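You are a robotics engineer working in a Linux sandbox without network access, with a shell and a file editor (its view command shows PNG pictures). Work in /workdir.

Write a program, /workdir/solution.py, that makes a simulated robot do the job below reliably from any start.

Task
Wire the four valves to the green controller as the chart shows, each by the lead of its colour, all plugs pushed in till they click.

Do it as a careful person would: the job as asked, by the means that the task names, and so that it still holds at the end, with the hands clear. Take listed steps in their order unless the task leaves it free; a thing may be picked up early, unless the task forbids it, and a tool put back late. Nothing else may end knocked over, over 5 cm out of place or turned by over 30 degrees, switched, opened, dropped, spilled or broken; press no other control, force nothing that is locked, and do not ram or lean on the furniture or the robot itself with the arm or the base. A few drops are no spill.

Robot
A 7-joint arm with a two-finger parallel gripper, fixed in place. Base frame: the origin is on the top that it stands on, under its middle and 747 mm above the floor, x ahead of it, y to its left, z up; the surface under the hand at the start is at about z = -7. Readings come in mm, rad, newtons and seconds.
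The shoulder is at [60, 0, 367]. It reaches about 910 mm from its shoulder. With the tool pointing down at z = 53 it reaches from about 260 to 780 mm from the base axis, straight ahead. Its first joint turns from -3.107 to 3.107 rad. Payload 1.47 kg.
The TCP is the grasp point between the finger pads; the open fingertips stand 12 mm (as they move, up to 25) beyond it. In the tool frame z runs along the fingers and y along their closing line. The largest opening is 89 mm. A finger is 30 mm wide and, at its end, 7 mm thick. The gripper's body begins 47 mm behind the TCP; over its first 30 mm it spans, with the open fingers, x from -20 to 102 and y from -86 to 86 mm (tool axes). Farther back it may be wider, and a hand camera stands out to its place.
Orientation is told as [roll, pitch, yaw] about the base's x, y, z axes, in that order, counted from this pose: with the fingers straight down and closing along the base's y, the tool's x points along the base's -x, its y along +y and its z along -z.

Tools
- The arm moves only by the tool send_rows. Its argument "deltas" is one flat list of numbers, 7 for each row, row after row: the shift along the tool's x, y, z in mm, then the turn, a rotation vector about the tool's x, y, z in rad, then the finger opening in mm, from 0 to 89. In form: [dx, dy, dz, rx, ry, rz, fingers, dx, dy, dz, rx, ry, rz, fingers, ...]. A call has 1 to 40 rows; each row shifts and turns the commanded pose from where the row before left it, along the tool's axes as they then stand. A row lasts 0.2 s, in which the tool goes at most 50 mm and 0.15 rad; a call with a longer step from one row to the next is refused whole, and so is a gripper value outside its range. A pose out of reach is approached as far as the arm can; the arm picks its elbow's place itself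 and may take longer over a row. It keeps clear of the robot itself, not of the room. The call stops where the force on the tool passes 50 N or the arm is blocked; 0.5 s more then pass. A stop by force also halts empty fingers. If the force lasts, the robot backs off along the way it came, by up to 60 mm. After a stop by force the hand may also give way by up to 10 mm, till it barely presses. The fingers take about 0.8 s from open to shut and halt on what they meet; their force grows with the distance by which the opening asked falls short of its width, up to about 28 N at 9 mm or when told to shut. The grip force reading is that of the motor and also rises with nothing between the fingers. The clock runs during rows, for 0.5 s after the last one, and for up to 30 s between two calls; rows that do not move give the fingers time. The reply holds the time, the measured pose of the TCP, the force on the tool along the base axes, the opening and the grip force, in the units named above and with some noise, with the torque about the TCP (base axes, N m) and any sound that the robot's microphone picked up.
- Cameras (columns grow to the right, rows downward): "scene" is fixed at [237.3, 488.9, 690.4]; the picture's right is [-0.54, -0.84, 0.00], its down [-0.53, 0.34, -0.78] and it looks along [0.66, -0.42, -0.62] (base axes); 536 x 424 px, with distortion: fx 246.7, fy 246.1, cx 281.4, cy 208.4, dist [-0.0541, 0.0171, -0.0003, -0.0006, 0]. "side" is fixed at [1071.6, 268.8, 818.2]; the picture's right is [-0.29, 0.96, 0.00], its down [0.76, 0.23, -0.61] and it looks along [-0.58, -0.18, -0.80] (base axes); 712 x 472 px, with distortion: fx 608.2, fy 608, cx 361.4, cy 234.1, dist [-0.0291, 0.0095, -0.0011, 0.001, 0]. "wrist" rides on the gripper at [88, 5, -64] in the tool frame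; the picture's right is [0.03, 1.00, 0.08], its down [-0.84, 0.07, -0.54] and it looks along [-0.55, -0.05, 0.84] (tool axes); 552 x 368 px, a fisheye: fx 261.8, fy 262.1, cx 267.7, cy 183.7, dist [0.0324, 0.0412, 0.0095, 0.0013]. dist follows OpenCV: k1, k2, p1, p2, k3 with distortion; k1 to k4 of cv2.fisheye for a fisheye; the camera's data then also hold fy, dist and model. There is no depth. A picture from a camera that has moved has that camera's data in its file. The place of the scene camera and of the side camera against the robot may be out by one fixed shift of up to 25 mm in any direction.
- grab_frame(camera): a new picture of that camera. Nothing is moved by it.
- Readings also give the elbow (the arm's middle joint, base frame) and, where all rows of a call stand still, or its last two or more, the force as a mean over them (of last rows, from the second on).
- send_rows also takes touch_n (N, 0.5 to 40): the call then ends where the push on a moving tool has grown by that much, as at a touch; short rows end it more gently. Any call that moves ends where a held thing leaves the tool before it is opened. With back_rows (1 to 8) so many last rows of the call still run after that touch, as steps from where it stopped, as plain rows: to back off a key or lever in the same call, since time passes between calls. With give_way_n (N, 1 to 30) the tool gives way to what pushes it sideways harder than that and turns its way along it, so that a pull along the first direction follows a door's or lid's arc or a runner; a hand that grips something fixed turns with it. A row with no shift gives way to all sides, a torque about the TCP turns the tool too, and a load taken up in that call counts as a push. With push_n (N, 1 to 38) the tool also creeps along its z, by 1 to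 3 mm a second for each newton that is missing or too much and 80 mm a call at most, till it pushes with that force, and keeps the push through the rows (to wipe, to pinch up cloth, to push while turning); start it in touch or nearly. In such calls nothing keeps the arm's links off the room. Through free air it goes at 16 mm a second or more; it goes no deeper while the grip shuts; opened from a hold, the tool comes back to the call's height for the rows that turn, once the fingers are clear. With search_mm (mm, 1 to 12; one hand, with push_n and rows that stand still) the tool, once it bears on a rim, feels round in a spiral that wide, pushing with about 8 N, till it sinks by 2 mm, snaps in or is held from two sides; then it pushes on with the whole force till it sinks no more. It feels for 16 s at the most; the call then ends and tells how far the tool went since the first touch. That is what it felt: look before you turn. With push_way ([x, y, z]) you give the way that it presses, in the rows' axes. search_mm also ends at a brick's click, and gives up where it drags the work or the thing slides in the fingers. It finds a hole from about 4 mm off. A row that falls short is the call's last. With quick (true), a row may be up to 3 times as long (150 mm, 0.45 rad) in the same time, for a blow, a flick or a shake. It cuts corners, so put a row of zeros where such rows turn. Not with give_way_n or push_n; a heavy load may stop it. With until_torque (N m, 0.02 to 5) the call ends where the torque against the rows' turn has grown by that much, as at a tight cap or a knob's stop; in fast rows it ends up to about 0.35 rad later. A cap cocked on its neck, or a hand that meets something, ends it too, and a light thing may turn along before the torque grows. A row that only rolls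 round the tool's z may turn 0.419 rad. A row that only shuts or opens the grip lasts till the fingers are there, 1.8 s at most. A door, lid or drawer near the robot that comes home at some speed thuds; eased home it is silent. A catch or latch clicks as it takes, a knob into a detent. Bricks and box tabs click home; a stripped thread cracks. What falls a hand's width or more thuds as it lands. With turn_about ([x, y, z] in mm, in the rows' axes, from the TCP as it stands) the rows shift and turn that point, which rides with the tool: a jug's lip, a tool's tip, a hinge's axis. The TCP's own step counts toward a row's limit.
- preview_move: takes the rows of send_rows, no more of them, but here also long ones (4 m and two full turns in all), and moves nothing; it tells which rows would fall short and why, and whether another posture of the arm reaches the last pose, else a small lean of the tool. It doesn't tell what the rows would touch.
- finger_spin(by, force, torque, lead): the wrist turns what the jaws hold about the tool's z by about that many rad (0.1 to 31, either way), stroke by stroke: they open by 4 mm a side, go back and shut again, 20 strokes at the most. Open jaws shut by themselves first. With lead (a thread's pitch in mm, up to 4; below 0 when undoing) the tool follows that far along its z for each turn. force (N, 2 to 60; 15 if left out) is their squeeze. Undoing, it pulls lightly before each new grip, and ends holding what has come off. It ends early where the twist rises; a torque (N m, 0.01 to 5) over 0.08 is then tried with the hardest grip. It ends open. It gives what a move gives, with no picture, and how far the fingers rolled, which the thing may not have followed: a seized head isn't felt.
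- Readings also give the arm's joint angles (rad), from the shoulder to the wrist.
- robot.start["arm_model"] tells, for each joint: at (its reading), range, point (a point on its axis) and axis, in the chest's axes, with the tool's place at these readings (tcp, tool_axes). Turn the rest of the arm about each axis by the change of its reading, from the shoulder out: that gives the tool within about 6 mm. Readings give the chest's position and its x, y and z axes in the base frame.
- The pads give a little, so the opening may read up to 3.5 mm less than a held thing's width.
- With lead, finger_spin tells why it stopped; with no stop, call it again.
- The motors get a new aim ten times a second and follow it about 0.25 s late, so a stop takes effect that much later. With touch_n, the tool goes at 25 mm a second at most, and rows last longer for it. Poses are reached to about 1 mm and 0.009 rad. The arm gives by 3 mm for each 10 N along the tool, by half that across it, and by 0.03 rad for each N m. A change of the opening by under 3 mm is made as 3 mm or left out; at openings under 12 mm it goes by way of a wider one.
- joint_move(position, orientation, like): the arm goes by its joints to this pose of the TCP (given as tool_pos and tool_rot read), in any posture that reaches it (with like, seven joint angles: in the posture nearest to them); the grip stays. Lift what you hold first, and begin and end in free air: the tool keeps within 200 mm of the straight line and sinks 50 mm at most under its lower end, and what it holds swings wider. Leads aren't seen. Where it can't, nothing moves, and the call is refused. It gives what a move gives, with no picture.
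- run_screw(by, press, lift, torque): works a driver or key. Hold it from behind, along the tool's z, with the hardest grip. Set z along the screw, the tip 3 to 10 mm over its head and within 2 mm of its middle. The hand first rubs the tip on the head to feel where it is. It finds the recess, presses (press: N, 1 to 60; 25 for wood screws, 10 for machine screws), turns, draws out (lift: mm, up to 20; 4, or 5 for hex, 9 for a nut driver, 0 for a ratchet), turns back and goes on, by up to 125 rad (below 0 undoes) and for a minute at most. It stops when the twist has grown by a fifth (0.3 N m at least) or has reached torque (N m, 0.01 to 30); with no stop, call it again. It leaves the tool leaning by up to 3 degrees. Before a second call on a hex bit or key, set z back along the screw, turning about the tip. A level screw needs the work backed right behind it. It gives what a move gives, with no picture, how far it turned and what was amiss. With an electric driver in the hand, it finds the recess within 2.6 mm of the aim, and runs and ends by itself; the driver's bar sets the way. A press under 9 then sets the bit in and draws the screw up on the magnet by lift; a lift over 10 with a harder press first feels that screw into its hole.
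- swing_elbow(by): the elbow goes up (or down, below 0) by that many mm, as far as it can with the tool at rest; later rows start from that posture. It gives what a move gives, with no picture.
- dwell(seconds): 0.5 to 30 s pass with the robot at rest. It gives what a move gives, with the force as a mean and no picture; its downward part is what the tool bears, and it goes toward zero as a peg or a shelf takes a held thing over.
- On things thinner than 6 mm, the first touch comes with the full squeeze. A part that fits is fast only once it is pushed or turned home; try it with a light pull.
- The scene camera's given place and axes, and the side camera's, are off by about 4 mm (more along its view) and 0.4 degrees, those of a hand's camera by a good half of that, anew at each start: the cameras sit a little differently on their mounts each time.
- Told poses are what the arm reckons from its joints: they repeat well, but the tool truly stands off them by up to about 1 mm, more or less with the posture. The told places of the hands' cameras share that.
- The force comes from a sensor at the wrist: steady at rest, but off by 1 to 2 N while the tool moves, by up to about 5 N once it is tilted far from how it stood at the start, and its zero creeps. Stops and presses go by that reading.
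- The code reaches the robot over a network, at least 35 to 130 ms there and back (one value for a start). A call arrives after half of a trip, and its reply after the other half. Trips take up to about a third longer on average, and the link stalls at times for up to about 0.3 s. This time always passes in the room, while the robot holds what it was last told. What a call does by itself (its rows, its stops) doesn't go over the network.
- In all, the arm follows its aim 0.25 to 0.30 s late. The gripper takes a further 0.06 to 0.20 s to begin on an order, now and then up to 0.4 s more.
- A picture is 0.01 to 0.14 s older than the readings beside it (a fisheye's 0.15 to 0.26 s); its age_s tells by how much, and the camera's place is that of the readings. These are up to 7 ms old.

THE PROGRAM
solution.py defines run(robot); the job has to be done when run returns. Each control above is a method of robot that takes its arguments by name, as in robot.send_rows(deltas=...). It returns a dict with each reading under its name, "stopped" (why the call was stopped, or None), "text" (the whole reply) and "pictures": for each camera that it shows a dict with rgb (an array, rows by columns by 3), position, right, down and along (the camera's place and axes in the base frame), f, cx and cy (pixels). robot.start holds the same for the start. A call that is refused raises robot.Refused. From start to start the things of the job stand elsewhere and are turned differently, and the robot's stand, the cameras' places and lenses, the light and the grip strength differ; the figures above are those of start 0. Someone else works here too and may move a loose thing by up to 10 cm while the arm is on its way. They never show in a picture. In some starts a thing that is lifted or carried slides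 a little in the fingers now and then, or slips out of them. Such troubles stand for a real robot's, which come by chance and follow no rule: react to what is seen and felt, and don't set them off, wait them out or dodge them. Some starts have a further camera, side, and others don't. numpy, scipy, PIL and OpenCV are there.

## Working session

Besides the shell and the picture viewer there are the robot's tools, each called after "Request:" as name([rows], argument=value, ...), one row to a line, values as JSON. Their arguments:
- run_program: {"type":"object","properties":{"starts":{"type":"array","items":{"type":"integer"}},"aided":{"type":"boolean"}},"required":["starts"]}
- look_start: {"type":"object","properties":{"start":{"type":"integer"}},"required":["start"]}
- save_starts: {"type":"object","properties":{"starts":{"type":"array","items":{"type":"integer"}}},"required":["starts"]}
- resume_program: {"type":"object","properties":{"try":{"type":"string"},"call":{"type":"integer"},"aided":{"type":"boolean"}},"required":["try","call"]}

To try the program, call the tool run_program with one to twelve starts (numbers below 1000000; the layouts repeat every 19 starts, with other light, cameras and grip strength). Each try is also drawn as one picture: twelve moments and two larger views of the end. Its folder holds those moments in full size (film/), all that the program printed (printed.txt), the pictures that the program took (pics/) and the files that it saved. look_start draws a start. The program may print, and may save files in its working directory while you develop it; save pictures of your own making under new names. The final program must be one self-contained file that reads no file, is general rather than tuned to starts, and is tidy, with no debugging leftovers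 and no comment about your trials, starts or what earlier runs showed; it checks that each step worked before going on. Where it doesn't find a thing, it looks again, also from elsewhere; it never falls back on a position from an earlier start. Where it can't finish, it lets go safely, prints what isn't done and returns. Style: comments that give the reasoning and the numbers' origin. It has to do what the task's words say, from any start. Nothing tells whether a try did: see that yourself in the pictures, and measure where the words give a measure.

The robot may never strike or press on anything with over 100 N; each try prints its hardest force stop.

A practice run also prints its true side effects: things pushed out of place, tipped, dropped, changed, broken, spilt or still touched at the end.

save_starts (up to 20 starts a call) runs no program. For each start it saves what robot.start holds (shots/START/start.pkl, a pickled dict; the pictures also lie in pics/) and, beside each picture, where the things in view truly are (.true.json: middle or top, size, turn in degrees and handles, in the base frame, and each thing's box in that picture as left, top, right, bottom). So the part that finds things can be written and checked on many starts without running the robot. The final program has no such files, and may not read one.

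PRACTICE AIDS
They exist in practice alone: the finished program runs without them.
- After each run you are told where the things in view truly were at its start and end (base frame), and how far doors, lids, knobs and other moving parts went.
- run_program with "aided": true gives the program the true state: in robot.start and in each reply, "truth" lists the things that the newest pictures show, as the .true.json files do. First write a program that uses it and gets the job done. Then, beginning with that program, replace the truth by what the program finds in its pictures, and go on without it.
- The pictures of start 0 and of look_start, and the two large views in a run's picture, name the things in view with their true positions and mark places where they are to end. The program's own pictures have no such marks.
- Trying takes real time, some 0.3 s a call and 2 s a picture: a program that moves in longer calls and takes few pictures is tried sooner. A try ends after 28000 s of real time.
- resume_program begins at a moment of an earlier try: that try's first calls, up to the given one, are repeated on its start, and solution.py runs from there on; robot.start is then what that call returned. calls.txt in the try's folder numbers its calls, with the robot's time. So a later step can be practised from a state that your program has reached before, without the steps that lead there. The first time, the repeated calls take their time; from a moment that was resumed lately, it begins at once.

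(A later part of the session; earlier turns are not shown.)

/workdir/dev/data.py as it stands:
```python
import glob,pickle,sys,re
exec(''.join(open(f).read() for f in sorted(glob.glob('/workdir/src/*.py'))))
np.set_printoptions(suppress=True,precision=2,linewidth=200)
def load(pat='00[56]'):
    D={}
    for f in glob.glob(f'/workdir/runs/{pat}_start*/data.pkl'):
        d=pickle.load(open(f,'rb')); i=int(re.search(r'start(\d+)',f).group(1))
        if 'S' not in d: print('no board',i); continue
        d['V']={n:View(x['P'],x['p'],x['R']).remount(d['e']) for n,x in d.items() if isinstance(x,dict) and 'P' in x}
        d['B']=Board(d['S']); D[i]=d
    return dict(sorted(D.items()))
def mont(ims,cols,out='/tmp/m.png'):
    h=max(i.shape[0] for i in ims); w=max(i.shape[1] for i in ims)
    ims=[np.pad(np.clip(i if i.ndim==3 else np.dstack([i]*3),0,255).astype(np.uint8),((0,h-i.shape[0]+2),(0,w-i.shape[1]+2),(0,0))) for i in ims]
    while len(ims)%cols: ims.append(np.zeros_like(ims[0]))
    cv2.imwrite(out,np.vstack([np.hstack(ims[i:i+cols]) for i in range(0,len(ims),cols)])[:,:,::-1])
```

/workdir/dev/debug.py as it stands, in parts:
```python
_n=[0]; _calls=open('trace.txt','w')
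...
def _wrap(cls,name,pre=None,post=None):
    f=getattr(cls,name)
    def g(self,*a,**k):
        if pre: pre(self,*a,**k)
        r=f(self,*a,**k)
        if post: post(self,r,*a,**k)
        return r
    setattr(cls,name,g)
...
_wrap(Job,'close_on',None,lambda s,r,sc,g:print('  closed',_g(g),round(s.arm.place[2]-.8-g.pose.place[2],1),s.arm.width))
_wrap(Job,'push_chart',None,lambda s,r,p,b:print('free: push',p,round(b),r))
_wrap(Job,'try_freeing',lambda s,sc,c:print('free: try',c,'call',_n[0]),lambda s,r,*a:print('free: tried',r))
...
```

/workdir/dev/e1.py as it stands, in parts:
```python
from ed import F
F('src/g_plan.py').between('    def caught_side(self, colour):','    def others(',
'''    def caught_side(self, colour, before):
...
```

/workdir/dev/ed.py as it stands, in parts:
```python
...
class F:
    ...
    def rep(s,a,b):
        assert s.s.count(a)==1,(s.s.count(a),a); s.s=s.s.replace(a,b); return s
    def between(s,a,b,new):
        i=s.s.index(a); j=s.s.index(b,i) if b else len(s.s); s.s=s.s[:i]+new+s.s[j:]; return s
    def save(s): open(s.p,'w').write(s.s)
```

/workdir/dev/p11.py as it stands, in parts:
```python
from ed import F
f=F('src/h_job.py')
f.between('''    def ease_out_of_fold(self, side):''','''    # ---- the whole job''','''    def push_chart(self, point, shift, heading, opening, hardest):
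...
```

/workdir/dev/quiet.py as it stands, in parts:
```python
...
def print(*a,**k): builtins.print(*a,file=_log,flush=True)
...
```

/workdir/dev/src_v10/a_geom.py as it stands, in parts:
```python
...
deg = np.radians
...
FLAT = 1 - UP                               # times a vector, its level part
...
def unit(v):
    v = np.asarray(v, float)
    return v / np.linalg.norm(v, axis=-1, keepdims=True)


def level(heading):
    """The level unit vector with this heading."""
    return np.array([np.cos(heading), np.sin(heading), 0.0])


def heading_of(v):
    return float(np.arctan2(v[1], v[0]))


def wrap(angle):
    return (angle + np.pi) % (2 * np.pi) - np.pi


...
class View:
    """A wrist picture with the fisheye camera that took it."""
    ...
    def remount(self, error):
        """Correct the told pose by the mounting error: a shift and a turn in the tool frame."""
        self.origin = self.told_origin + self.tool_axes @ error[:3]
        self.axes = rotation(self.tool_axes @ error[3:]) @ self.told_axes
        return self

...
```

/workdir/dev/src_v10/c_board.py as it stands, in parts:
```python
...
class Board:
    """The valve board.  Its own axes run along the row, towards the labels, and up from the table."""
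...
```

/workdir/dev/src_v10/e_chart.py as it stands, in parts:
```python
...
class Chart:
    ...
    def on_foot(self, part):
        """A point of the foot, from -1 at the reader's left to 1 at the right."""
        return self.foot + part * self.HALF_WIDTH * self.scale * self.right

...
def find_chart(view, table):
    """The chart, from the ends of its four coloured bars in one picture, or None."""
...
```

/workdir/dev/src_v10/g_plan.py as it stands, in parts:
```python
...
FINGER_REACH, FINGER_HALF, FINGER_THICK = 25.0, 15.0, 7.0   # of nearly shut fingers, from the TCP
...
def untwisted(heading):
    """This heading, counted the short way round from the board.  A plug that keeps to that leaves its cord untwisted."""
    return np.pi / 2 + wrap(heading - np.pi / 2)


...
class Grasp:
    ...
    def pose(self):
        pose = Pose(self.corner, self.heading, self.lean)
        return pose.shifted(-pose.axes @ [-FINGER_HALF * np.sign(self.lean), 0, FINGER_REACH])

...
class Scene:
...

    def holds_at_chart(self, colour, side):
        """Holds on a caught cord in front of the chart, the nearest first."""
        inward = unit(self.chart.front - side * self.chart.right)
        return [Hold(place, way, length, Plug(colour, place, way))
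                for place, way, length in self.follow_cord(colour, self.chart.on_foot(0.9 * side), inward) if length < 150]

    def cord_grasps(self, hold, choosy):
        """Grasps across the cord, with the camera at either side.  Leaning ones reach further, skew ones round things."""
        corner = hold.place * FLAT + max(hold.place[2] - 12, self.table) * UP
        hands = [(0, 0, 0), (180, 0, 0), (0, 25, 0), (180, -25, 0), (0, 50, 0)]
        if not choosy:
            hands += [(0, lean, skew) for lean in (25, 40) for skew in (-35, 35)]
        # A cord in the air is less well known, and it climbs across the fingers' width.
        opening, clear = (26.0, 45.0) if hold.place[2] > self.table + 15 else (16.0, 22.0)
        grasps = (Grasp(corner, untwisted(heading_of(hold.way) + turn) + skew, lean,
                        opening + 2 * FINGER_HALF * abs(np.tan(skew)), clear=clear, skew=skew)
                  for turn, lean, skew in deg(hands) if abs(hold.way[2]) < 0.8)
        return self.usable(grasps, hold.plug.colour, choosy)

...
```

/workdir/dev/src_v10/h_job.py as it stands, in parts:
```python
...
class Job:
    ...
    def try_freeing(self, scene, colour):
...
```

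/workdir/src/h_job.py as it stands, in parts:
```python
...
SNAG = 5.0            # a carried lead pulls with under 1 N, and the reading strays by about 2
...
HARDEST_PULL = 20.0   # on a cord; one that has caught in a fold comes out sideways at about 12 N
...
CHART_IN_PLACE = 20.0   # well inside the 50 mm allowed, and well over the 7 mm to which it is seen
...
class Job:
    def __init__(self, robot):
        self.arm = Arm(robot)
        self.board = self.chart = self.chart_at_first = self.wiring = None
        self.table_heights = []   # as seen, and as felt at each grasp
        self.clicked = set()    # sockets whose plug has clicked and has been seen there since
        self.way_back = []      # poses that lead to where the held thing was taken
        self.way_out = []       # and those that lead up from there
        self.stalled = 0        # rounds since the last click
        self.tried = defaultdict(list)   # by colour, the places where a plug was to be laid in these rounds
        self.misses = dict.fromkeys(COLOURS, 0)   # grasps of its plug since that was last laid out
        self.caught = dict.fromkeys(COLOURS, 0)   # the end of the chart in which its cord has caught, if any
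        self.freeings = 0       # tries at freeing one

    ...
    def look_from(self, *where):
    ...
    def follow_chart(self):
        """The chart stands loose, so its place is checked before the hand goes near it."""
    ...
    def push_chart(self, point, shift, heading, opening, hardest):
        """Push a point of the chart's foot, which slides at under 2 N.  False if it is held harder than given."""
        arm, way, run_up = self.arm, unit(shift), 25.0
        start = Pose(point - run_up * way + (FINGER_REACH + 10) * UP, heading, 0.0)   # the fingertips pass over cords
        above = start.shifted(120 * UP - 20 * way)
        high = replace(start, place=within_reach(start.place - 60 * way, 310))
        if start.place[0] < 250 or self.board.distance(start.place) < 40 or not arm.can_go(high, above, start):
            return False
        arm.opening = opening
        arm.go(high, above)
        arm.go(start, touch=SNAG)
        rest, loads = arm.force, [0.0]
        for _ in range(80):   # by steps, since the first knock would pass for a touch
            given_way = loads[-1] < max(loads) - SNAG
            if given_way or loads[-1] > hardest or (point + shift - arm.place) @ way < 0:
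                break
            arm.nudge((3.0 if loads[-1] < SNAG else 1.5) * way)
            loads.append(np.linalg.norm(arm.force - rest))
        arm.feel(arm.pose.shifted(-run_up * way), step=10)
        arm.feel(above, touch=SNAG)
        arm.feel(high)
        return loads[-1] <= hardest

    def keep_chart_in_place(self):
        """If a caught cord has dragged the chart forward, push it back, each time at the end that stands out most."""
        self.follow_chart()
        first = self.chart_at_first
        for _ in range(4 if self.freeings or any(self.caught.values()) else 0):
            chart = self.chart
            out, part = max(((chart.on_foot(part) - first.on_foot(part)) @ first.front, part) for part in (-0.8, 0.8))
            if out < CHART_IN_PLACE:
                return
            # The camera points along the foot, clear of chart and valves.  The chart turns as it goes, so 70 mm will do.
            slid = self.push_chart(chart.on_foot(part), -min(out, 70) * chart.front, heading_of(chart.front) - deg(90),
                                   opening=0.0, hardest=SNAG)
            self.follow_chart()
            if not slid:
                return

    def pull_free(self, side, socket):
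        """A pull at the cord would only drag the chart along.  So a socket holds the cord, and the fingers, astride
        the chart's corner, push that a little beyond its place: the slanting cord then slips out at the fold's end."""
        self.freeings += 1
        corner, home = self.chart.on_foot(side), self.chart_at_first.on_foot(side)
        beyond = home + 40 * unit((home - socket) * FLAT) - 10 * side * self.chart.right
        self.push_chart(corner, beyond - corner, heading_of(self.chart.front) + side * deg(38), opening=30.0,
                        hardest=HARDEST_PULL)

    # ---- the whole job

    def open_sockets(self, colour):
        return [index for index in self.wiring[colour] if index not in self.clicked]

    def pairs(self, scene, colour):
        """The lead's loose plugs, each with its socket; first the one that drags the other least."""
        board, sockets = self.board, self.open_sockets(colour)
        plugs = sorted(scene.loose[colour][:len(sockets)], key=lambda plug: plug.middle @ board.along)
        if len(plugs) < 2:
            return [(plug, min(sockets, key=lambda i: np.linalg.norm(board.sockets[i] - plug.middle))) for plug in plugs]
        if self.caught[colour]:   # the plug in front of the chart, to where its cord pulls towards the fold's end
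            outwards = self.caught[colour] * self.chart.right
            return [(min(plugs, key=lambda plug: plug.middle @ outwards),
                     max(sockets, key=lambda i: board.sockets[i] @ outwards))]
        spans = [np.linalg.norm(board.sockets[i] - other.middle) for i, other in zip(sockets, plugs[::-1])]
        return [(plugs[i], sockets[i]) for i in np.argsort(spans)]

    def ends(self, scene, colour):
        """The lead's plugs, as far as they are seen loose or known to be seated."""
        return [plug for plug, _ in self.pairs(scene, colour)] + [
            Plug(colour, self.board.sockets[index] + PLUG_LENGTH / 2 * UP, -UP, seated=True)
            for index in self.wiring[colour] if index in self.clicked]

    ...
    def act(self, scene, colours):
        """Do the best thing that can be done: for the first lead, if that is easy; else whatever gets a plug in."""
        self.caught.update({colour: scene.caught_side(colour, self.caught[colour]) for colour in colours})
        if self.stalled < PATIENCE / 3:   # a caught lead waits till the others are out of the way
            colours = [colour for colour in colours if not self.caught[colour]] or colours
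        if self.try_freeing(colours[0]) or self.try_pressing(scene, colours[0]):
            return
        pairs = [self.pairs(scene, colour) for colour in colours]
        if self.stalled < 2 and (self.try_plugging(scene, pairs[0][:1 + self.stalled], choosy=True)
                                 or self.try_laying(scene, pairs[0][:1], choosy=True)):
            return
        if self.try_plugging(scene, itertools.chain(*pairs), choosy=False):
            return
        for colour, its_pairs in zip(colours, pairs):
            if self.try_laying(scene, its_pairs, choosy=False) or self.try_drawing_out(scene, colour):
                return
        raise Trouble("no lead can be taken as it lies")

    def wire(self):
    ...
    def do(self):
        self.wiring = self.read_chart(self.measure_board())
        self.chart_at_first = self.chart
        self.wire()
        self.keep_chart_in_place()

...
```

```bash
cd /workdir && cat > dev/p11b.py <<'EOF'
from ed import F
f=F('src/h_job.py')
f.rep('''        if self.caught[colour]:   # the plug in front of the chart, to where its cord pulls towards the fold's end
            outwards = self.caught[colour] * self.chart.right
            return [(min(plugs, key=lambda plug: plug.middle @ outwards),
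                     max(sockets, key=lambda i: board.sockets[i] @ outwards))]
''','')
f.rep('''    def ends(self, scene, colour):''','''    def next_pairs(self, scene, colour):
        """A caught lead begins with the plug in front of the chart, in the socket nearer to the fold's open end."""
        pairs, outwards = self.pairs(scene, colour), self.caught[colour] * self.chart.right
        if len(pairs) < 2 or not self.caught[colour]:
            return pairs
        (plug, _), (_, index) = sorted(pairs, key=lambda pair: pair[0].middle @ outwards)
        return [(plug, index)]

    def ends(self, scene, colour):''')
f.rep('''pairs = [self.pairs(scene, colour) for colour in colours]''','''pairs = [self.next_pairs(scene, colour) for colour in colours]''')
f.between('''    def pull_free(self, side, socket):''','''    # ---- the whole job''','''    def try_freeing(self, colour):
        """A pull at the cord would only drag the chart along.  So a socket holds the cord, and the fingers, astride
        the chart's corner, push that a little beyond its place: the slanting cord then slips out at the fold's end."""
        side, seated = self.caught[colour], self.clicked.intersection(self.wiring[colour])
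        if not (side and seated) or self.freeings == 3:
            return False
        self.freeings += 1
        chart, home = self.chart, self.chart_at_first.on_foot(side)
        beyond = home + 40 * unit((home - self.board.sockets[seated.pop()]) * FLAT) - 10 * side * chart.right
        self.push_chart(chart.on_foot(side), beyond - chart.on_foot(side), heading_of(chart.front) + side * deg(38),
                        opening=30.0, hardest=HARDEST_PULL)
        return True

''')
f.save()
g=F('src/g_plan.py')
g.between('''    def holds_at_chart(self''','''    def cord_grasps(''','').save()
d=F('dev/debug.py')
d.between("_wrap(Job,'push_chart'","_chp=","""_L=[]
_wrap(Job,'push_chart',lambda s,*a,**k:_L.clear(),lambda s,r,p,sh,h,**k:print('free: push',p.round(),sh.round(),k,r,'call',_n[0],_L[-14:]))
_wrap(Arm,'nudge',None,lambda s,r,sh:_L.append((*s.place[:2].round().astype(int).tolist(),round(float(np.linalg.norm(s.force))),round(s.width))))
_wrap(Job,'try_freeing',lambda s,c:s.caught[c] and print('free: try',c,'call',_n[0]))
""").save()
EOF
cd dev && python3 p11b.py; cd ..; ./build.sh dev/quiet.py dev/debug.py; cat dev/brief.sh dev/sum.sh; cat dev/quiet.py
```

```text
#!/bin/bash
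# brief.sh RUN [chars]
for d in /workdir/runs/$1*; do echo == $(basename $d); grep -E 'SURVEY|free:|plug in|laid|Looking|Not done|All eight|Traceback|Error|Stopping|HEARD' $d/log.txt | sed 's/: the force on the tool.*//; s/SURVEY call/S/; s/ t [0-9.]* .*//; s/plug in \([a-z]* .\).*/\1/; s/Looking again: //; s/laid out.*/lay/; s/free: //; s/the hand did not get through/STOP/' | cut -c1-60 | tr '\n' ';' | sed 's/  */ /g' | cut -c1-${2:-1200}; echo; done
#!/bin/bash
# short summary of runs
for d in /workdir/runs/$1*; do echo "== $(basename $d)"; grep -E "^(plug in|laid|Looking|Stopping|Done|All eight|Not done|The |  HEARD|  shoulder|Trace|FILLED|press again|  -> [op]|[A-Za-z]*Error|free)" $d/log.txt | sed -e 's/the commanded pose.*//' -e 's/the hand did not get through (stopped in//' -e 's/^plug in /+/' -e 's/^\(+[a-z]\)[a-z]* \([0-9]\) .*/\1\2/' -e 's/^laid out.*/lay/' -e "s/Looking again: /!/" -e "s/The \(.\).* lead can.t be taken as it lies./\1NOWAY/" -e "/^FILLED/s/, //g" -e "s/^FILLED.*/F/" -e "s/the force on the tool changed by as much as was asked/TOUCH/" -e "s/  HEARD heard: //" -e 's/^\(Done\|All eight\).*/Done/' -e 's/  -> //' -e 's/on the rim/rim/' -e 's/a finger landed on something./landed/' -e 's/ row [0-9]*: //' -e 's/the held thing left the tool; /LEFT/' -e 's/the fingers closed to \(.*\) mm, which is/\1/' | cut -c1-70 | uniq -c | awk '{n=$1; $1=""; sub(/^ +/,""); printf "%s%s|",$0,(n>1?"*"n:"")}'; echo; done
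import builtins, pickle
_log=open('log.txt','w') if __import__('os').getcwd()!='/workdir' else __import__('sys').stdout
def print(*a,**k): builtins.print(*a,file=_log,flush=True)
np.set_printoptions(suppress=True,precision=2,linewidth=200)
```

Request:
run_program(starts=[4,23,42,61], aided=true)

```text
start 4: the program ran to its end; ended at 3922 s after 2267 calls; force stops 0; side effects: none; picture: runs/041_start4/film.png
truly, at the start (base frame, mm): red lead middle [577.0, -72.0, -5.0]; red plug middle [852.0, -107.0, 0.0], turned -93.0 degrees; red plug middle [302.0, -46.0, 0.0], turned 14.0 degrees; blue lead middle [601.0, -129.0, -3.0]; blue plug middle [872.0, -146.0, 0.0], turned -83.0 degrees; blue plug middle [330.0, -87.0, 0.0], turned 98.0 degrees; yellow lead middle [482.0, -28.0, -5.0]; yellow plug middle [754.0, -32.0, 0.0], turned -75.0 degrees; yellow plug middle [215.0, 38.0, 0.0], turned -110.0 degrees; green lead middle [400.0, -16.0, -3.0]; green plug middle [624.0, -115.0, 0.0], turned 131.0 degrees; green plug middle [173.0, 23.0, 1.0], turned 133.0 degrees; wiring chart middle [461.0, -275.0, 126.0], turned -171.0 degrees
truly, at the end (base frame, mm): red lead middle [456.0, 52.0, 69.0]; red plug middle [556.0, 123.0, 63.0], turned -91.0 degrees; red plug middle [343.0, 129.0, 89.0], turned 21.0 degrees; blue lead middle [685.0, -49.0, 42.0]; blue plug middle [616.0, -177.0, 10.0], turned -127.0 degrees; blue plug middle [751.0, 109.0, 89.0], turned 113.0 degrees; yellow lead middle [383.0, 52.0, 79.0]; yellow plug middle [484.0, 127.0, 63.0], turned -92.0 degrees; yellow plug middle [254.0, 134.0, 89.0], turned 158.0 degrees; green lead middle [516.0, 45.0, 93.0]; green plug middle [661.0, 113.0, 89.0], turned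 -51.0 degrees; green plug middle [448.0, 129.0, 63.0], turned 85.0 degrees; wiring chart middle [480.0, -312.0, 126.0], turned -156.0 degrees

start 23: the program ran to its end; ended at 3474 s after 2100 calls; force stops 0; side effects: none; picture: runs/041_start23/film.png
truly, at the start (base frame, mm): red lead middle [577.0, -72.0, -5.0]; red plug middle [852.0, -107.0, 0.0], turned -93.0 degrees; red plug middle [302.0, -46.0, 0.0], turned 14.0 degrees; blue lead middle [601.0, -129.0, -3.0]; blue plug middle [872.0, -146.0, 0.0], turned -83.0 degrees; blue plug middle [330.0, -87.0, 0.0], turned 98.0 degrees; yellow lead middle [482.0, -28.0, -5.0]; yellow plug middle [754.0, -32.0, 0.0], turned -75.0 degrees; yellow plug middle [215.0, 38.0, 0.0], turned -110.0 degrees; green lead middle [400.0, -16.0, -3.0]; green plug middle [624.0, -115.0, 0.0], turned 131.0 degrees; green plug middle [173.0, 23.0, 1.0], turned 133.0 degrees; wiring chart middle [461.0, -275.0, 126.0], turned -171.0 degrees
truly, at the end (base frame, mm): red lead middle [455.0, 45.0, 70.0]; red plug middle [556.0, 123.0, 63.0], turned -92.0 degrees; red plug middle [343.0, 129.0, 89.0], turned 134.0 degrees; blue lead middle [718.0, -60.0, 30.0]; blue plug middle [637.0, -243.0, 4.0], turned -169.0 degrees; blue plug middle [751.0, 109.0, 89.0], turned 110.0 degrees; yellow lead middle [377.0, 52.0, 79.0]; yellow plug middle [484.0, 127.0, 63.0], turned -93.0 degrees; yellow plug middle [253.0, 134.0, 89.0], turned 157.0 degrees; green lead middle [506.0, 48.0, 105.0]; green plug middle [661.0, 113.0, 89.0], turned -68.0 degrees; green plug middle [449.0, 129.0, 63.0], turned 82.0 degrees; wiring chart middle [468.0, -284.0, 126.0], turned -172.0 degrees

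start 42: the program ran to its end; ended at 1662 s after 925 calls; force stops 0; side effects: none; picture: runs/041_start42/film.png
truly, at the start (base frame, mm): red lead middle [577.0, -72.0, -5.0]; red plug middle [852.0, -107.0, 0.0], turned -93.0 degrees; red plug middle [302.0, -46.0, 0.0], turned 14.0 degrees; blue lead middle [601.0, -129.0, -3.0]; blue plug middle [872.0, -146.0, 0.0], turned -83.0 degrees; blue plug middle [330.0, -87.0, 0.0], turned 98.0 degrees; yellow lead middle [482.0, -28.0, -5.0]; yellow plug middle [754.0, -32.0, 0.0], turned -75.0 degrees; yellow plug middle [215.0, 38.0, 0.0], turned -110.0 degrees; green lead middle [400.0, -16.0, -3.0]; green plug middle [624.0, -115.0, 0.0], turned 131.0 degrees; green plug middle [173.0, 23.0, 1.0], turned 133.0 degrees; wiring chart middle [461.0, -275.0, 126.0], turned -171.0 degrees
truly, at the end (base frame, mm): red lead middle [445.0, 55.0, 62.0]; red plug middle [556.0, 123.0, 63.0], turned -92.0 degrees; red plug middle [343.0, 129.0, 89.0], turned 139.0 degrees; blue lead middle [587.0, 51.0, 52.0]; blue plug middle [520.0, 125.0, 63.0], turned -26.0 degrees; blue plug middle [750.0, 108.0, 89.0], turned 117.0 degrees; yellow lead middle [386.0, 59.0, 73.0]; yellow plug middle [484.0, 127.0, 63.0], turned -94.0 degrees; yellow plug middle [254.0, 134.0, 89.0], turned 161.0 degrees; green lead middle [520.0, 56.0, 74.0]; green plug middle [661.0, 113.0, 89.0], turned -53.0 degrees; green plug middle [448.0, 129.0, 63.0], turned 83.0 degrees; wiring chart middle [366.0, -180.0, 126.0], turned -147.0 degrees

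start 61: the program ran to its end; ended at 2696 s after 1667 calls; force stops 0; side effects: none; picture: runs/041_start61/film.png
truly, at the start (base frame, mm): red lead middle [577.0, -72.0, -5.0]; red plug middle [852.0, -107.0, 0.0], turned -93.0 degrees; red plug middle [302.0, -46.0, 0.0], turned 14.0 degrees; blue lead middle [601.0, -129.0, -3.0]; blue plug middle [872.0, -146.0, 0.0], turned -83.0 degrees; blue plug middle [330.0, -87.0, 0.0], turned 98.0 degrees; yellow lead middle [482.0, -28.0, -5.0]; yellow plug middle [754.0, -32.0, 0.0], turned -75.0 degrees; yellow plug middle [215.0, 38.0, 0.0], turned -110.0 degrees; green lead middle [400.0, -16.0, -3.0]; green plug middle [624.0, -115.0, 0.0], turned 131.0 degrees; green plug middle [173.0, 23.0, 1.0], turned 133.0 degrees
truly, at the end (base frame, mm): red lead middle [437.0, 51.0, 70.0]; red plug middle [556.0, 123.0, 63.0], turned -93.0 degrees; red plug middle [343.0, 129.0, 89.0], turned -2.0 degrees; blue lead middle [742.0, -66.0, 24.0]; blue plug middle [787.0, -277.0, 0.0], turned -142.0 degrees; blue plug middle [751.0, 109.0, 89.0], turned 101.0 degrees; yellow lead middle [373.0, 45.0, 58.0]; yellow plug middle [484.0, 127.0, 63.0], turned -93.0 degrees; yellow plug middle [254.0, 134.0, 89.0], turned 156.0 degrees; green lead middle [524.0, 40.0, 96.0]; green plug middle [661.0, 113.0, 89.0], turned -51.0 degrees; green plug middle [449.0, 129.0, 63.0], turned 93.0 degrees; wiring chart middle [517.0, -281.0, 126.0], turned -169.0 degrees
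```

```bash
cd /workdir; for s in 4 23 42 61; do echo "=== $s"; awk '/plug in blue/{f=1} f' runs/041_start$s/log.txt | grep -E "free|plug in|laid|Looking|SURVEY|loose" | sed "s/'[ryg]': \[\], //g" | cut -c1-420 | head -24; done
```

```text
=== 4
plug in blue 7 [335. -85.   0.] [341. -85.  -7.] [187.  57.] 27 -1
SURVEY call 607 t 1094.0 [0, 1, 2, 3, 5, 6, 7]
free: chart [34. 87.  0.] 107
free: push [641. -35.  -7.] [ 21. -67.  -0.] {'opening': 0.0, 'hardest': 5.0} True call 650 [(651, -66, 1, 0), (651, -68, 1, 0), (653, -71, 1, 0), (653, -74, 1, 0), (654, -78, 1, 0), (655, -80, 1, 0), (656, -83, 1, 0), (657, -85, 1, 0), (658, -88, 1, 0), (659, -91, 1, 0), (659, -94, 1, 0), (661, -97, 1, 0), (661, -100, 1, 0), (662, -103, 1, 0)]
free: chart [ 25. -44.   0.] 97
free: push [ 338. -150.   -7.] [  5. -38.  -0.] {'opening': 0.0, 'hardest': 5.0} True call 683 [(338, -151, 1, 0), (339, -154, 1, 0), (339, -158, 1, 0), (339, -160, 1, 0), (340, -164, 1, 0), (340, -166, 2, 0), (340, -169, 1, 0), (340, -172, 1, 0), (341, -175, 1, 0), (341, -178, 1, 0), (342, -180, 1, 0), (342, -184, 1, 0), (343, -187, 1, 0), (343, -190, 1, 0)]
free: chart [ -1. -26.   0.] 103
free: push [ 669. -118.   -7.] [  5. -20.  -0.] {'opening': 0.0, 'hardest': 5.0} True call 710 [(666, -102, 2, 0), (666, -106, 2, 0), (667, -108, 2, 0), (668, -111, 2, 0), (668, -114, 1, 0), (669, -117, 1, 0), (670, -120, 1, 0), (670, -123, 1, 0), (671, -126, 1, 0), (672, -129, 1, 0), (673, -131, 1, 0), (673, -135, 1, 0), (674, -137, 1, 0), (674, -141, 1, 0)]
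free: chart [ 10. -17.   0.] 99
  loose {'b': [(878, -159, 0, 24)]}
free: try blue call 728
free: push [ 722. -140.   -7.] [-92. -40.   0.] {'opening': 30.0, 'hardest': 20.0} False call 728 []
SURVEY call 728 t 1282.8 [0, 1, 2, 3, 5, 6, 7]
  loose {'b': [(877, -159, 0, 23)]}
free: try blue call 746
free: push [ 722. -140.   -7.] [-92. -40.   0.] {'opening': 30.0, 'hardest': 20.0} False call 746 []
SURVEY call 746 t 1306.0 [0, 1, 2, 3, 5, 6, 7]
  loose {'b': [(878, -160, 0, 25)]}
free: try blue call 764
free: push [ 722. -140.   -7.] [-92. -40.   0.] {'opening': 30.0, 'hardest': 20.0} False call 764 []
SURVEY call 764 t 1329.2 [0, 1, 2, 3, 5, 6, 7]
  loose {'b': [(878, -160, 0, 23)]}
free: try blue call 782
laid out [649. -61.   0.]
=== 23
plug in blue 7 [335. -86.   0.] [341. -86.  -7.] [186.  57.] 27 -1
SURVEY call 618 t 1163.5 [0, 1, 2, 3, 5, 6, 7]
free: chart [35. 87.  0.] 107
free: push [642. -38.  -7.] [ 21. -67.  -0.] {'opening': 0.0, 'hardest': 5.0} True call 661 [(651, -69, 1, 0), (652, -72, 1, 0), (653, -75, 1, 0), (654, -78, 2, 0), (654, -80, 1, 0), (655, -84, 1, 0), (656, -87, 1, 0), (657, -89, 2, 0), (658, -91, 1, 0), (659, -94, 2, 0), (660, -98, 1, 0), (661, -100, 1, 0), (661, -104, 2, 0), (663, -106, 2, 0)]
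free: chart [ 25. -43.   0.] 97
free: push [ 337. -152.   -7.] [  5. -39.  -0.] {'opening': 0.0, 'hardest': 5.0} True call 694 [(338, -153, 1, 0), (338, -156, 1, 0), (338, -160, 1, 0), (339, -163, 1, 0), (340, -166, 1, 0), (340, -168, 1, 0), (340, -171, 0, 0), (341, -174, 0, 0), (341, -177, 1, 0), (341, -180, 1, 0), (342, -183, 1, 0), (342, -186, 1, 0), (343, -189, 1, 0), (343, -192, 1, 0)]
free: chart [ -2. -28.   0.] 103
free: push [ 668. -121.   -7.] [  5. -20.  -0.] {'opening': 0.0, 'hardest': 5.0} True call 721 [(664, -104, 0, 0), (664, -108, 1, 0), (666, -111, 1, 0), (666, -113, 1, 0), (667, -116, 1, 0), (667, -119, 1, 0), (668, -122, 1, 0), (669, -125, 2, 0), (670, -128, 2, 0), (670, -131, 1, 0), (671, -134, 1, 0), (672, -136, 1, 0), (673, -140, 1, 0), (673, -142, 1, 0)]
free: chart [ 10. -17.   0.] 99
  loose {'b': [(875, -157, 0, 21)]}
free: try blue call 739
free: push [ 722. -141.   -7.] [-92. -41.   0.] {'opening': 30.0, 'hardest': 20.0} False call 739 []
SURVEY call 739 t 1356.3 [0, 1, 2, 3, 5, 6, 7]
  loose {'b': [(875, -157, 0, 21)]}
free: try blue call 757
free: push [ 722. -141.   -7.] [-92. -41.   0.] {'opening': 30.0, 'hardest': 20.0} False call 757 []
SURVEY call 757 t 1380.0 [0, 1, 2, 3, 5, 6, 7]
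  loose {'b': [(875, -157, 0, 20)]}
free: try blue call 775
free: push [ 722. -141.   -7.] [-92. -41.   0.] {'opening': 30.0, 'hardest': 20.0} False call 775 []
SURVEY call 775 t 1403.8 [0, 1, 2, 3, 5, 6, 7]
  loose {'b': [(874, -157, 0, 20)]}
free: try blue call 793
laid out [650. -65.   0.]
=== 42
plug in blue 7 [331. -87.   1.] [337. -86.  -6.] [186.  57.] 27 -1
SURVEY call 568 t 1075.2 [0, 1, 2, 3, 5, 6, 7]
free: chart [33. 84.  0.] 107
free: push [643. -40.  -6.] [ 20. -67.  -0.] {'opening': 0.0, 'hardest': 5.0} True call 611 [(652, -70, 2, 0), (653, -73, 2, 0), (653, -76, 2, 0), (654, -79, 2, 0), (655, -82, 2, 0), (656, -84, 2, 0), (656, -88, 2, 0), (657, -90, 2, 0), (658, -93, 2, 0), (659, -96, 2, 0), (660, -99, 2, 0), (661, -102, 2, 0), (662, -105, 2, 0), (663, -108, 2, 0)]
free: chart [ 25. -44.   0.] 96
free: push [ 338. -150.   -6.] [  4. -37.  -0.] {'opening': 0.0, 'hardest': 5.0} True call 643 [(338, -149, 2, 0), (338, -152, 2, 0), (338, -156, 2, 0), (339, -158, 2, 0), (339, -162, 2, 0), (340, -164, 2, 0), (340, -167, 2, 0), (340, -171, 2, 0), (340, -174, 2, 0), (341, -177, 2, 0), (341, -179, 2, 0), (342, -182, 2, 0), (342, -186, 2, 0), (342, -189, 2, 0)]
free: chart [ -1. -25.   0.] 102
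  loose {'b': [(873, -154, 1, 17)]}
free: try blue call 661
free: push [ 712. -114.   -6.] [-78. -68.   0.] {'opening': 30.0, 'hardest': 20.0} True call 718 [(645, -171, 3, 29), (643, -173, 3, 30), (640, -174, 4, 30), (640, -175, 5, 30), (639, -175, 5, 30), (638, -175, 6, 30), (637, -176, 6, 30), (636, -176, 7, 30), (635, -177, 7, 30), (634, -177, 8, 30), (633, -178, 9, 30), (632, -178, 10, 30), (631, -179, 10, 30), (631, -180, 11, 30)]
SURVEY call 718 t 1310.1 [0, 1, 2, 3, 5, 6, 7]
free: chart [-66. -51.   0.] 101
  loose {'b': [(806, -201, 1, 20)]}
free: try blue call 736
free: push [ 647. -169.   -6.] [-13. -13.   0.] {'opening': 30.0, 'hardest': 20.0} True call 761 [(652, -165, 2, 30), (650, -166, 2, 30), (648, -169, 1, 30), (646, -171, 2, 30), (644, -173, 2, 30), (641, -176, 2, 30), (640, -176, 3, 30), (638, -178, 3, 31), (637, -179, 4, 31), (636, -180, 5, 31), (635, -180, 5, 31), (634, -180, 6, 28), (633, -181, 6, 28), (632, -181, 7, 28)]
SURVEY call 761 t 1378.1 [0, 1, 2, 3, 5, 6, 7]
  loose {'b': [(807, -203, 1, 18)]}
free: try blue call 779
free: push [ 647. -169.   -6.] [-13. -13.   0.] {'opening': 30.0, 'hardest': 20.0} True call 801 [(658, -158, 2, 30), (656, -160, 2, 30), (654, -162, 2, 30), (652, -164, 2, 30), (650, -167, 2, 30), (648, -169, 2, 30), (646, -171, 2, 30), (643, -173, 2, 30), (642, -175, 1, 30), (639, -177, 1, 30), (637, -179, 2, 30), (636, -181, 3, 31), (634, -182, 3, 31), (631, -184, 4, 31)]
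SURVEY call 801 t 1442.3 [0, 1, 2, 3, 5, 6, 7]
  loose {'b': [(805, -204, 1, 14)]}
free: try blue call 819
laid out [702. -83.   1.]
SURVEY call 836 t 1514.6 [0, 1, 2, 3, 5, 6, 7]
=== 61
plug in blue 7 [335. -86.   0.] [341. -85.  -7.] [186.  57.] 27 -1
SURVEY call 559 t 1001.8 [0, 1, 2, 3, 5, 6, 7]
free: chart [34. 86.  0.] 107
free: push [640. -39.  -7.] [ 20. -67.  -0.] {'opening': 0.0, 'hardest': 5.0} True call 602 [(650, -70, 2, 0), (650, -73, 2, 0), (651, -76, 2, 0), (651, -78, 2, 0), (653, -81, 2, 0), (654, -84, 2, 0), (654, -87, 2, 0), (655, -90, 2, 0), (657, -93, 2, 0), (657, -96, 2, 0), (658, -98, 2, 0), (659, -101, 3, 0), (659, -104, 2, 0), (661, -107, 2, 0)]
free: chart [ 25. -44.   0.] 97
free: push [ 335. -153.   -7.] [  5. -37.  -0.] {'opening': 0.0, 'hardest': 5.0} True call 635 [(336, -155, 2, 0), (336, -157, 2, 0), (336, -160, 1, 0), (336, -163, 2, 0), (337, -166, 1, 0), (338, -169, 2, 0), (337, -172, 2, 0), (338, -176, 2, 0), (338, -179, 2, 0), (339, -182, 2, 0), (339, -184, 2, 0), (340, -188, 2, 0), (340, -190, 2, 0), (340, -193, 2, 0)]
free: chart [ -1. -28.   0.] 103
  loose {'b': [(874, -153, 0, 15)]}
free: try blue call 653
free: push [ 709. -111.   -7.] [-79. -70.   0.] {'opening': 30.0, 'hardest': 20.0} True call 711 [(643, -170, 5, 31), (641, -171, 5, 31), (637, -173, 5, 32), (636, -174, 6, 30), (635, -175, 6, 30), (634, -176, 7, 30), (633, -176, 7, 30), (632, -177, 8, 30), (631, -177, 8, 30), (630, -178, 9, 30), (630, -178, 10, 30), (629, -179, 10, 30), (628, -179, 11, 30), (628, -180, 11, 30)]
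SURVEY call 711 t 1225.1 [0, 1, 2, 3, 5, 6, 7]
free: chart [-70. -53.   0.] 103
  loose {'b': [(806, -199, 0, 20)]}
free: try blue call 729
free: push [ 639. -166.   -7.] [ -9. -15.   0.] {'opening': 30.0, 'hardest': 20.0} True call 755 [(642, -163, 1, 30), (640, -165, 1, 30), (638, -168, 1, 30), (638, -170, 1, 30), (636, -172, 2, 30), (634, -175, 3, 30), (634, -177, 5, 30), (633, -178, 6, 30), (632, -179, 7, 30), (631, -179, 8, 30), (631, -180, 8, 30), (630, -180, 9, 30), (630, -181, 9, 30), (629, -181, 10, 31)]
SURVEY call 755 t 1290.0 [0, 1, 2, 3, 5, 6, 7]
  loose {'b': [(806, -200, 0, 18)]}
free: try blue call 773
free: push [ 639. -166.   -7.] [ -9. -15.   0.] {'opening': 30.0, 'hardest': 20.0} True call 796 [(646, -156, 1, 30), (645, -158, 1, 30), (643, -160, 1, 30), (641, -163, 1, 30), (640, -165, 1, 30), (638, -168, 1, 30), (636, -171, 1, 30), (635, -174, 1, 30), (634, -175, 2, 30), (632, -178, 4, 30), (632, -179, 5, 30), (631, -180, 6, 30), (630, -181, 7, 30), (629, -181, 7, 30)]
SURVEY call 796 t 1351.2 [0, 1, 2, 3, 5, 6, 7]
  loose {'b': [(806, -199, 0, 18)]}
free: try blue call 814
laid out [ 752. -153.    0.]
SURVEY call 831 t 1422.2 [0, 1, 2, 3, 5, 6, 7]
```

```bash
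cd /workdir && ls dev | tr '\n' ' '; grep -l "job.pkl" dev/*.py; cat dev/resume.py 2>/dev/null | head -30; head -5 runs/041_start4/calls.txt; sed -n '605,609p' runs/041_start4/calls.txt | cut -c1-150
```

```text
across.py across2.py base.py before.py brief.sh caught.py collect1.py collect2.py corner.py crop.py data.py debug.py e1.py ed.py elbow.py evalplug.py evalplug2.py free80.py gate.py ins.sh layfit.py lays.pkl lays.py mont.py off.py old_arm.py p11.py p11b.py picks.py plan_all.py plot.py post.py push2.py pushes.py quiet.py seated.py seated2.py src_v10 src_v3 src_v4 src_v5 src_v6 src_v9 sum.sh t1.py t2.py t3.py t_anchor.py t_blue.py t_drop.py t_free.py t_free2.py t_free3.py t_pre.py t_probe.py t_sq2.py t_squeeze.py t_unhook.py touch.py tr.sh troubles.sh why.py why2.py x.py dev/debug.py
dev/off.py
dev/t_pre.py
dev/t_squeeze.py
dev/t_unhook.py
1 1.4 s send_rows
2 6.3 s joint_move
3 7.3 s dwell
4 7.4 s grab_frame
5 10.7 s send_rows
605 1088.2 s send_rows
606 1091.6 s send_rows
607 1094.0 s send_rows
608 1096.0 s send_rows
609 1097.4 s joint_move
```

```bash
cd /workdir && cat dev/t_pre.py; head -12 dev/t_squeeze.py; sed -n 1,45p dev/off.py
```

```text
def setup(robot):
    import pickle
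    np.set_printoptions(suppress=True,precision=1,linewidth=200)
    J=Job(robot); arm=J.arm; j=pickle.load(open('/workdir/runs/014_start23/job.pkl','rb'))
    J.board=Board(j['S']); arm.mount_error=j['e']; ch=J.chart=Chart(0,0,0,1,0); ch.__dict__.update(j['chart']); J.wiring=j['wiring']; J.clicked={0,1,2,3,5,6}; J.table_heights=[-7.0]
    k=[0]; c=ch.foot-ch.right*200*ch.scale; out=-ch.right
    def shot():
        from PIL import Image
        v=arm.look()
        Image.fromarray(v.rgb.astype(np.uint8)).save(f'w{k[0]:02d}.png')
        print(k[0],(arm.place-c)@-ch.right//1,(arm.place-c)@ch.front//1,arm.force,arm.width); k[0]+=1
    return J,arm,ch,shot,lambda a,b,z=0:c+a*out+b*ch.front+z*UP,heading_of(out)

def squeeze(J,scene,sk,tries=1):
    arm=J.arm; ch=J.chart
    cord=scene.cords['blue']; d=(cord-ch.foot)@ch.front; r=(cord-ch.foot)@ch.right
    inside=(np.abs(r)<200*ch.scale)&(cord[:,2]<scene.table+12)
    m=inside&(d<np.sort(d[inside])[10])
    root=np.median(cord[m],axis=0)
    rr=(root-ch.foot)@ch.right; s=np.sign(rr); D=200*ch.scale-abs(rr)+8; print('pinch',rr,(root-ch.foot)@ch.front,D,ch.scale)
    far=np.linalg.norm(cord-root,axis=1); at=np.median(cord[inside&(np.abs(far-70)<5)],axis=0)
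    h0=untwisted(heading_of(at-root))
    heading=heading_of(ch.front)+s*sk; x=level(heading); c=level(heading+s*np.pi/2)
    w=D/np.cos(sk)+8
from data import *
def raw(run,k): return pickle.load(open(f'/workdir/runs/{run}/v{k:03d}.pkl','rb'))
def view(run,k):
    d=raw(run,k); v=View(d['P'],d['p'],d['R']).remount(d['e']); v.d=d; return v
def job(run):
    j=pickle.load(open(f'/workdir/runs/{run}/job.pkl','rb')); ch=Chart(0,0,0,1,0); ch.__dict__.update(j['chart']); return Board(j['S']),ch
def scene(run,k,n=4):
    return Scene([view(run,k+i) for i in range(n)],*job(run))
def last(run): return len(glob.glob(f'/workdir/runs/{run}/v*.pkl'))
if __name__=='__main__':
    ims=[]
    for a in sys.argv[3:]:
        r,ks=a.split(':')
        for k in ks.split(','):
            k=int(k); k=k if k>0 else last(r)+k
            im=cv2.resize(raw(r,k)['P']['rgb'],None,fx=float(sys.argv[2]),fy=float(sys.argv[2]),interpolation=cv2.INTER_AREA); cv2.putText(im,f'{r[4:]}:{k}',(3,14),0,.5,(255,255,0)); ims.append(im)
    mont(ims,int(sys.argv[1]))
def surveys(run):
    """(first view, number of survey views, clicked, text of round)"""
    L=open(f'/workdir/runs/{run}/log.txt').read(); out=[]
    for blk in L.split('SURVEY')[1:]:
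        ks=[int(k) for k in re.findall(r'\[v(\d+)',blk.split('loose')[0])]
        ks=[k for n,k in enumerate(ks) if len(ks)%4==0 or not 4<=n<4+len(ks)%4] if run<'021' else ks[len(ks)%4 or 4:] if run<'027' else [k for k in ks if -raw(run,k)['R'][2,2]>.7]
        out.append((ks,set(eval(blk.splitlines()[0].split(' ',5)[5])),blk[blk.find('loose'):]))
    return out
WIR={'green':[2,6],'yellow':[0,3],'blue':[4,7],'red':[1,5]}
def fake(run,n):
    ks,cl,txt=surveys(run)[n]; B,ch=job(run); ch=run>'021' and find_chart(view(run,ks[0]-1),B.origin[2]) or ch; J=Job.__new__(Job); J.board=B; J.chart=ch; J.wiring=WIR; J.clicked=cl; J.tried=defaultdict(list)
    return J,Scene([view(run,k) for k in ks],B,ch,B.origin[2]),txt
```

```bash
cd /workdir && cat > dev/p11c.py <<'EOF'
from ed import F
f=F('src/h_job.py')
f.rep('''            given_way = loads[-1] < max(loads) - SNAG
            if given_way or loads[-1] > hardest or (point + shift - arm.place) @ way < 0:
                break
''','''            left = (point + shift - arm.place) @ way + (25 if loads[-1] > SNAG / 2 else 0)   # a taut cord gives that much
            if left < 0 or not max(loads) - SNAG < loads[-1] <= hardest:
                break
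''')
f.between('''            chart = self.chart
            out, part = max(''','''            self.follow_chart()
            if not slid''','''            chart = self.chart
            out, part = max(((chart.on_foot(part) - first.on_foot(part)) @ first.front, part) for part in (-0.8, 0.8))
            if out < CHART_IN_PLACE:
                return
            # It turns as it goes, so 70 mm at a time will do.  The fingers' friction allows a slant of 35 degrees.
            slant = wrap(heading_of(chart.on_foot(part) - first.on_foot(part)) - heading_of(chart.front))
            shift = -min(out, 70) * level(heading_of(chart.front) + np.clip(slant, -deg(35), deg(35)))
            # The camera points along the foot, clear of both chart and valves.
            slid = self.push_chart(chart.on_foot(part), shift, heading_of(chart.front) - deg(90), 0.0, SNAG)
''')
f.rep('''        beyond = home + 40 * unit((home - self.board.sockets[seated.pop()]) * FLAT) - 10 * side * chart.right
        self.push_chart(chart.on_foot(side), beyond - chart.on_foot(side), heading_of(chart.front) + side * deg(38),
                        opening=30.0, hardest=HARDEST_PULL)
''','''        beyond = home + 40 * unit((home - self.board.sockets[seated.pop()]) * FLAT) - 10 * side * chart.right
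        corner, astride = chart.on_foot(side), heading_of(chart.front) + side * deg(38)
        self.push_chart(corner, beyond - corner, astride, 2 * FINGER_HALF, HARDEST_PULL)
''')
f.save()
d=F('dev/debug.py')
d.rep("lambda s,r,p,sh,h,**k:print('free: push',p.round(),sh.round(),k,r,'call',_n[0],_L[-14:]))","lambda s,r,p,sh,h,o,k:print('free: push',p[:2].round(),sh[:2].round(),o,r,'call',_n[0],*(','.join(map(str,l)) for l in (_L[::-1][:18:2][::-1] if o else _L[-1:]))))").save()
EOF
cd dev && python3 p11c.py; cd ..
cat > dev/t_resume.py <<'EOF'

def _do(self):
    import glob,re
    t=self.arm.reply['time_s']; best=[]
    for d in glob.glob('/workdir/runs/'+RESUMED+'*'):
        for m in re.finditer(r'SURVEY call (\d+) t ([\d.]+) (\[.*\])',open(d+'/log.txt').read()): best.append((abs(float(m[2])-t),d,eval(m[3])))
    _,d,clicked=min(b for b in best if len(b[2])==NCLICKED); print('resumed',d,t,clicked)
    j=pickle.load(open(d+'/job.pkl','rb')); self.board=Board(j['S']); self.arm.mount_error=j['e']; self.wiring=j['wiring']; self.table_heights=[self.board.origin[2]]
    r=pickle.load(open(d+'/v009.pkl','rb')); self.chart=self.chart_at_first=find_chart(View(r['P'],r['p'],r['R']).remount(r['e']),self.board.origin[2])
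    self.arm.pose=replace(self.arm.pose,heading=untwisted(self.arm.pose.heading))
    self.clicked=set(clicked); self.caught['blue']=-1
    self.wire(); self.keep_chart_in_place(); self.look_from(170,-260,200,0,15)
Job.do=_do
RESUMED,NCLICKED,MOST_ROUNDS='041',7,5
EOF
./build.sh dev/quiet.py dev/debug.py dev/t_resume.py
cat > dev/blue.sh <<'EOF'
#!/bin/bash
for d in "$@"; do for e in /workdir/runs/$d*; do echo "== $(basename $e)"; awk '/plug in blue|resumed/{f=1} f' $e/log.txt | grep -E "free|plug in|laid|Looking|loose|Not done|All eight|Error|Stopping" | grep -v "free: try" | sed "s/'[ryg]': \[\], //g; s/free: //; s/  */ /g" | cut -c1-220 | head -${N:-30}; done; done
EOF
chmod +x dev/blue.sh
```

```text
(no output)
```

Request:
resume_program(try="041_start4", call=607, aided=true)

```text
start 4: the program ran to its end; ended at 1748 s after 421 calls; force stops 0; side effects: none; picture: runs/042_start4/film.png
truly, at the start (base frame, mm): red lead middle [577.0, -72.0, -5.0]; red plug middle [852.0, -107.0, 0.0], turned -93.0 degrees; red plug middle [302.0, -46.0, 0.0], turned 14.0 degrees; blue lead middle [601.0, -129.0, -3.0]; blue plug middle [872.0, -146.0, 0.0], turned -83.0 degrees; blue plug middle [330.0, -87.0, 0.0], turned 98.0 degrees; yellow lead middle [482.0, -28.0, -5.0]; yellow plug middle [754.0, -32.0, 0.0], turned -75.0 degrees; yellow plug middle [215.0, 38.0, 0.0], turned -110.0 degrees; green lead middle [400.0, -16.0, -3.0]; green plug middle [624.0, -115.0, 0.0], turned 131.0 degrees; green plug middle [173.0, 23.0, 1.0], turned 133.0 degrees; wiring chart middle [461.0, -275.0, 126.0], turned -171.0 degrees
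truly, at the end (base frame, mm): red lead middle [455.0, 51.0, 69.0]; red plug middle [556.0, 123.0, 63.0], turned -91.0 degrees; red plug middle [343.0, 129.0, 89.0], turned 21.0 degrees; blue lead middle [668.0, -62.0, 34.0]; blue plug middle [735.0, -253.0, 0.0], turned 46.0 degrees; blue plug middle [750.0, 108.0, 89.0], turned 112.0 degrees; yellow lead middle [384.0, 52.0, 79.0]; yellow plug middle [484.0, 127.0, 63.0], turned -92.0 degrees; yellow plug middle [254.0, 134.0, 89.0], turned 158.0 degrees; green lead middle [513.0, 45.0, 103.0]; green plug middle [661.0, 113.0, 89.0], turned -51.0 degrees; green plug middle [448.0, 129.0, 63.0], turned 84.0 degrees; wiring chart middle [489.0, -259.0, 126.0], turned -170.0 degrees
```

```bash
cd /workdir && dev/blue.sh 042
```

```text
== 042_start4
chart [34. 87. 0.] 107
push [641. -35.] [-17. -68.] 0.0 True call 43 623,-105,1,0
chart [ 15. -44. 0.] 99
push [ 662. -104.] [-16. -31.] 0.0 True call 75 646,-139,1,0
chart [ 5. -25. 0.] 94
push [ 332. -166.] [-12. -19.] 0.0 True call 102 322,-187,1,0
chart [ -3. -13. 0.] 97
 loose {'b': [(872, -158, 0, 20)]}
push [ 706. -141.] [-76. -39.] 30.0 True call 188 620,-180,8,28 618,-180,9,28 616,-180,11,28 613,-181,12,28 612,-182,13,28 610,-182,14,28 607,-182,16,28 606,-184,17,28 604,-185,18,28
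chart [-86. -37. 0.] 100
 loose {'b': [(781, -220, 0, 10)]}
push [ 618. -166.] [ 13. -14.] 30.0 True call 239 622,-172,2,30 627,-176,1,30 632,-180,1,30 636,-185,2,30 640,-188,3,30 643,-191,4,30 646,-193,5,30 648,-194,5,30 650,-196,6,30
 loose {'b': [(791, -230, 0, 1)]}
push [ 618. -166.] [ 13. -14.] 30.0 True call 294 631,-178,3,30 636,-182,4,30 639,-184,5,30 641,-186,5,30 643,-188,6,30 646,-190,6,30 648,-192,6,30 650,-194,7,30 652,-195,7,30
chart [38. -4. 0.] 94
 loose {'b': [(801, -241, 0, 12)]}
laid out [ 706. -152. -0.]
chart [-14. 87. 0.] 111
push [592. -60.] [ 16. -68.] 0.0 False call 378 616,-145,5,0
chart [ 46. -45. 0.] 97
 loose {'b': [(618, -130, 0, -88), (744, -256, 0, -37)]}
Looking again: the hand did not get through (stopped in row 2: the force on the tool changed by as much as was asked; the commanded pose now lies on the row's line, as far along as the tool got).
Not done: these leads are not plugged in at both ends: blue.
```

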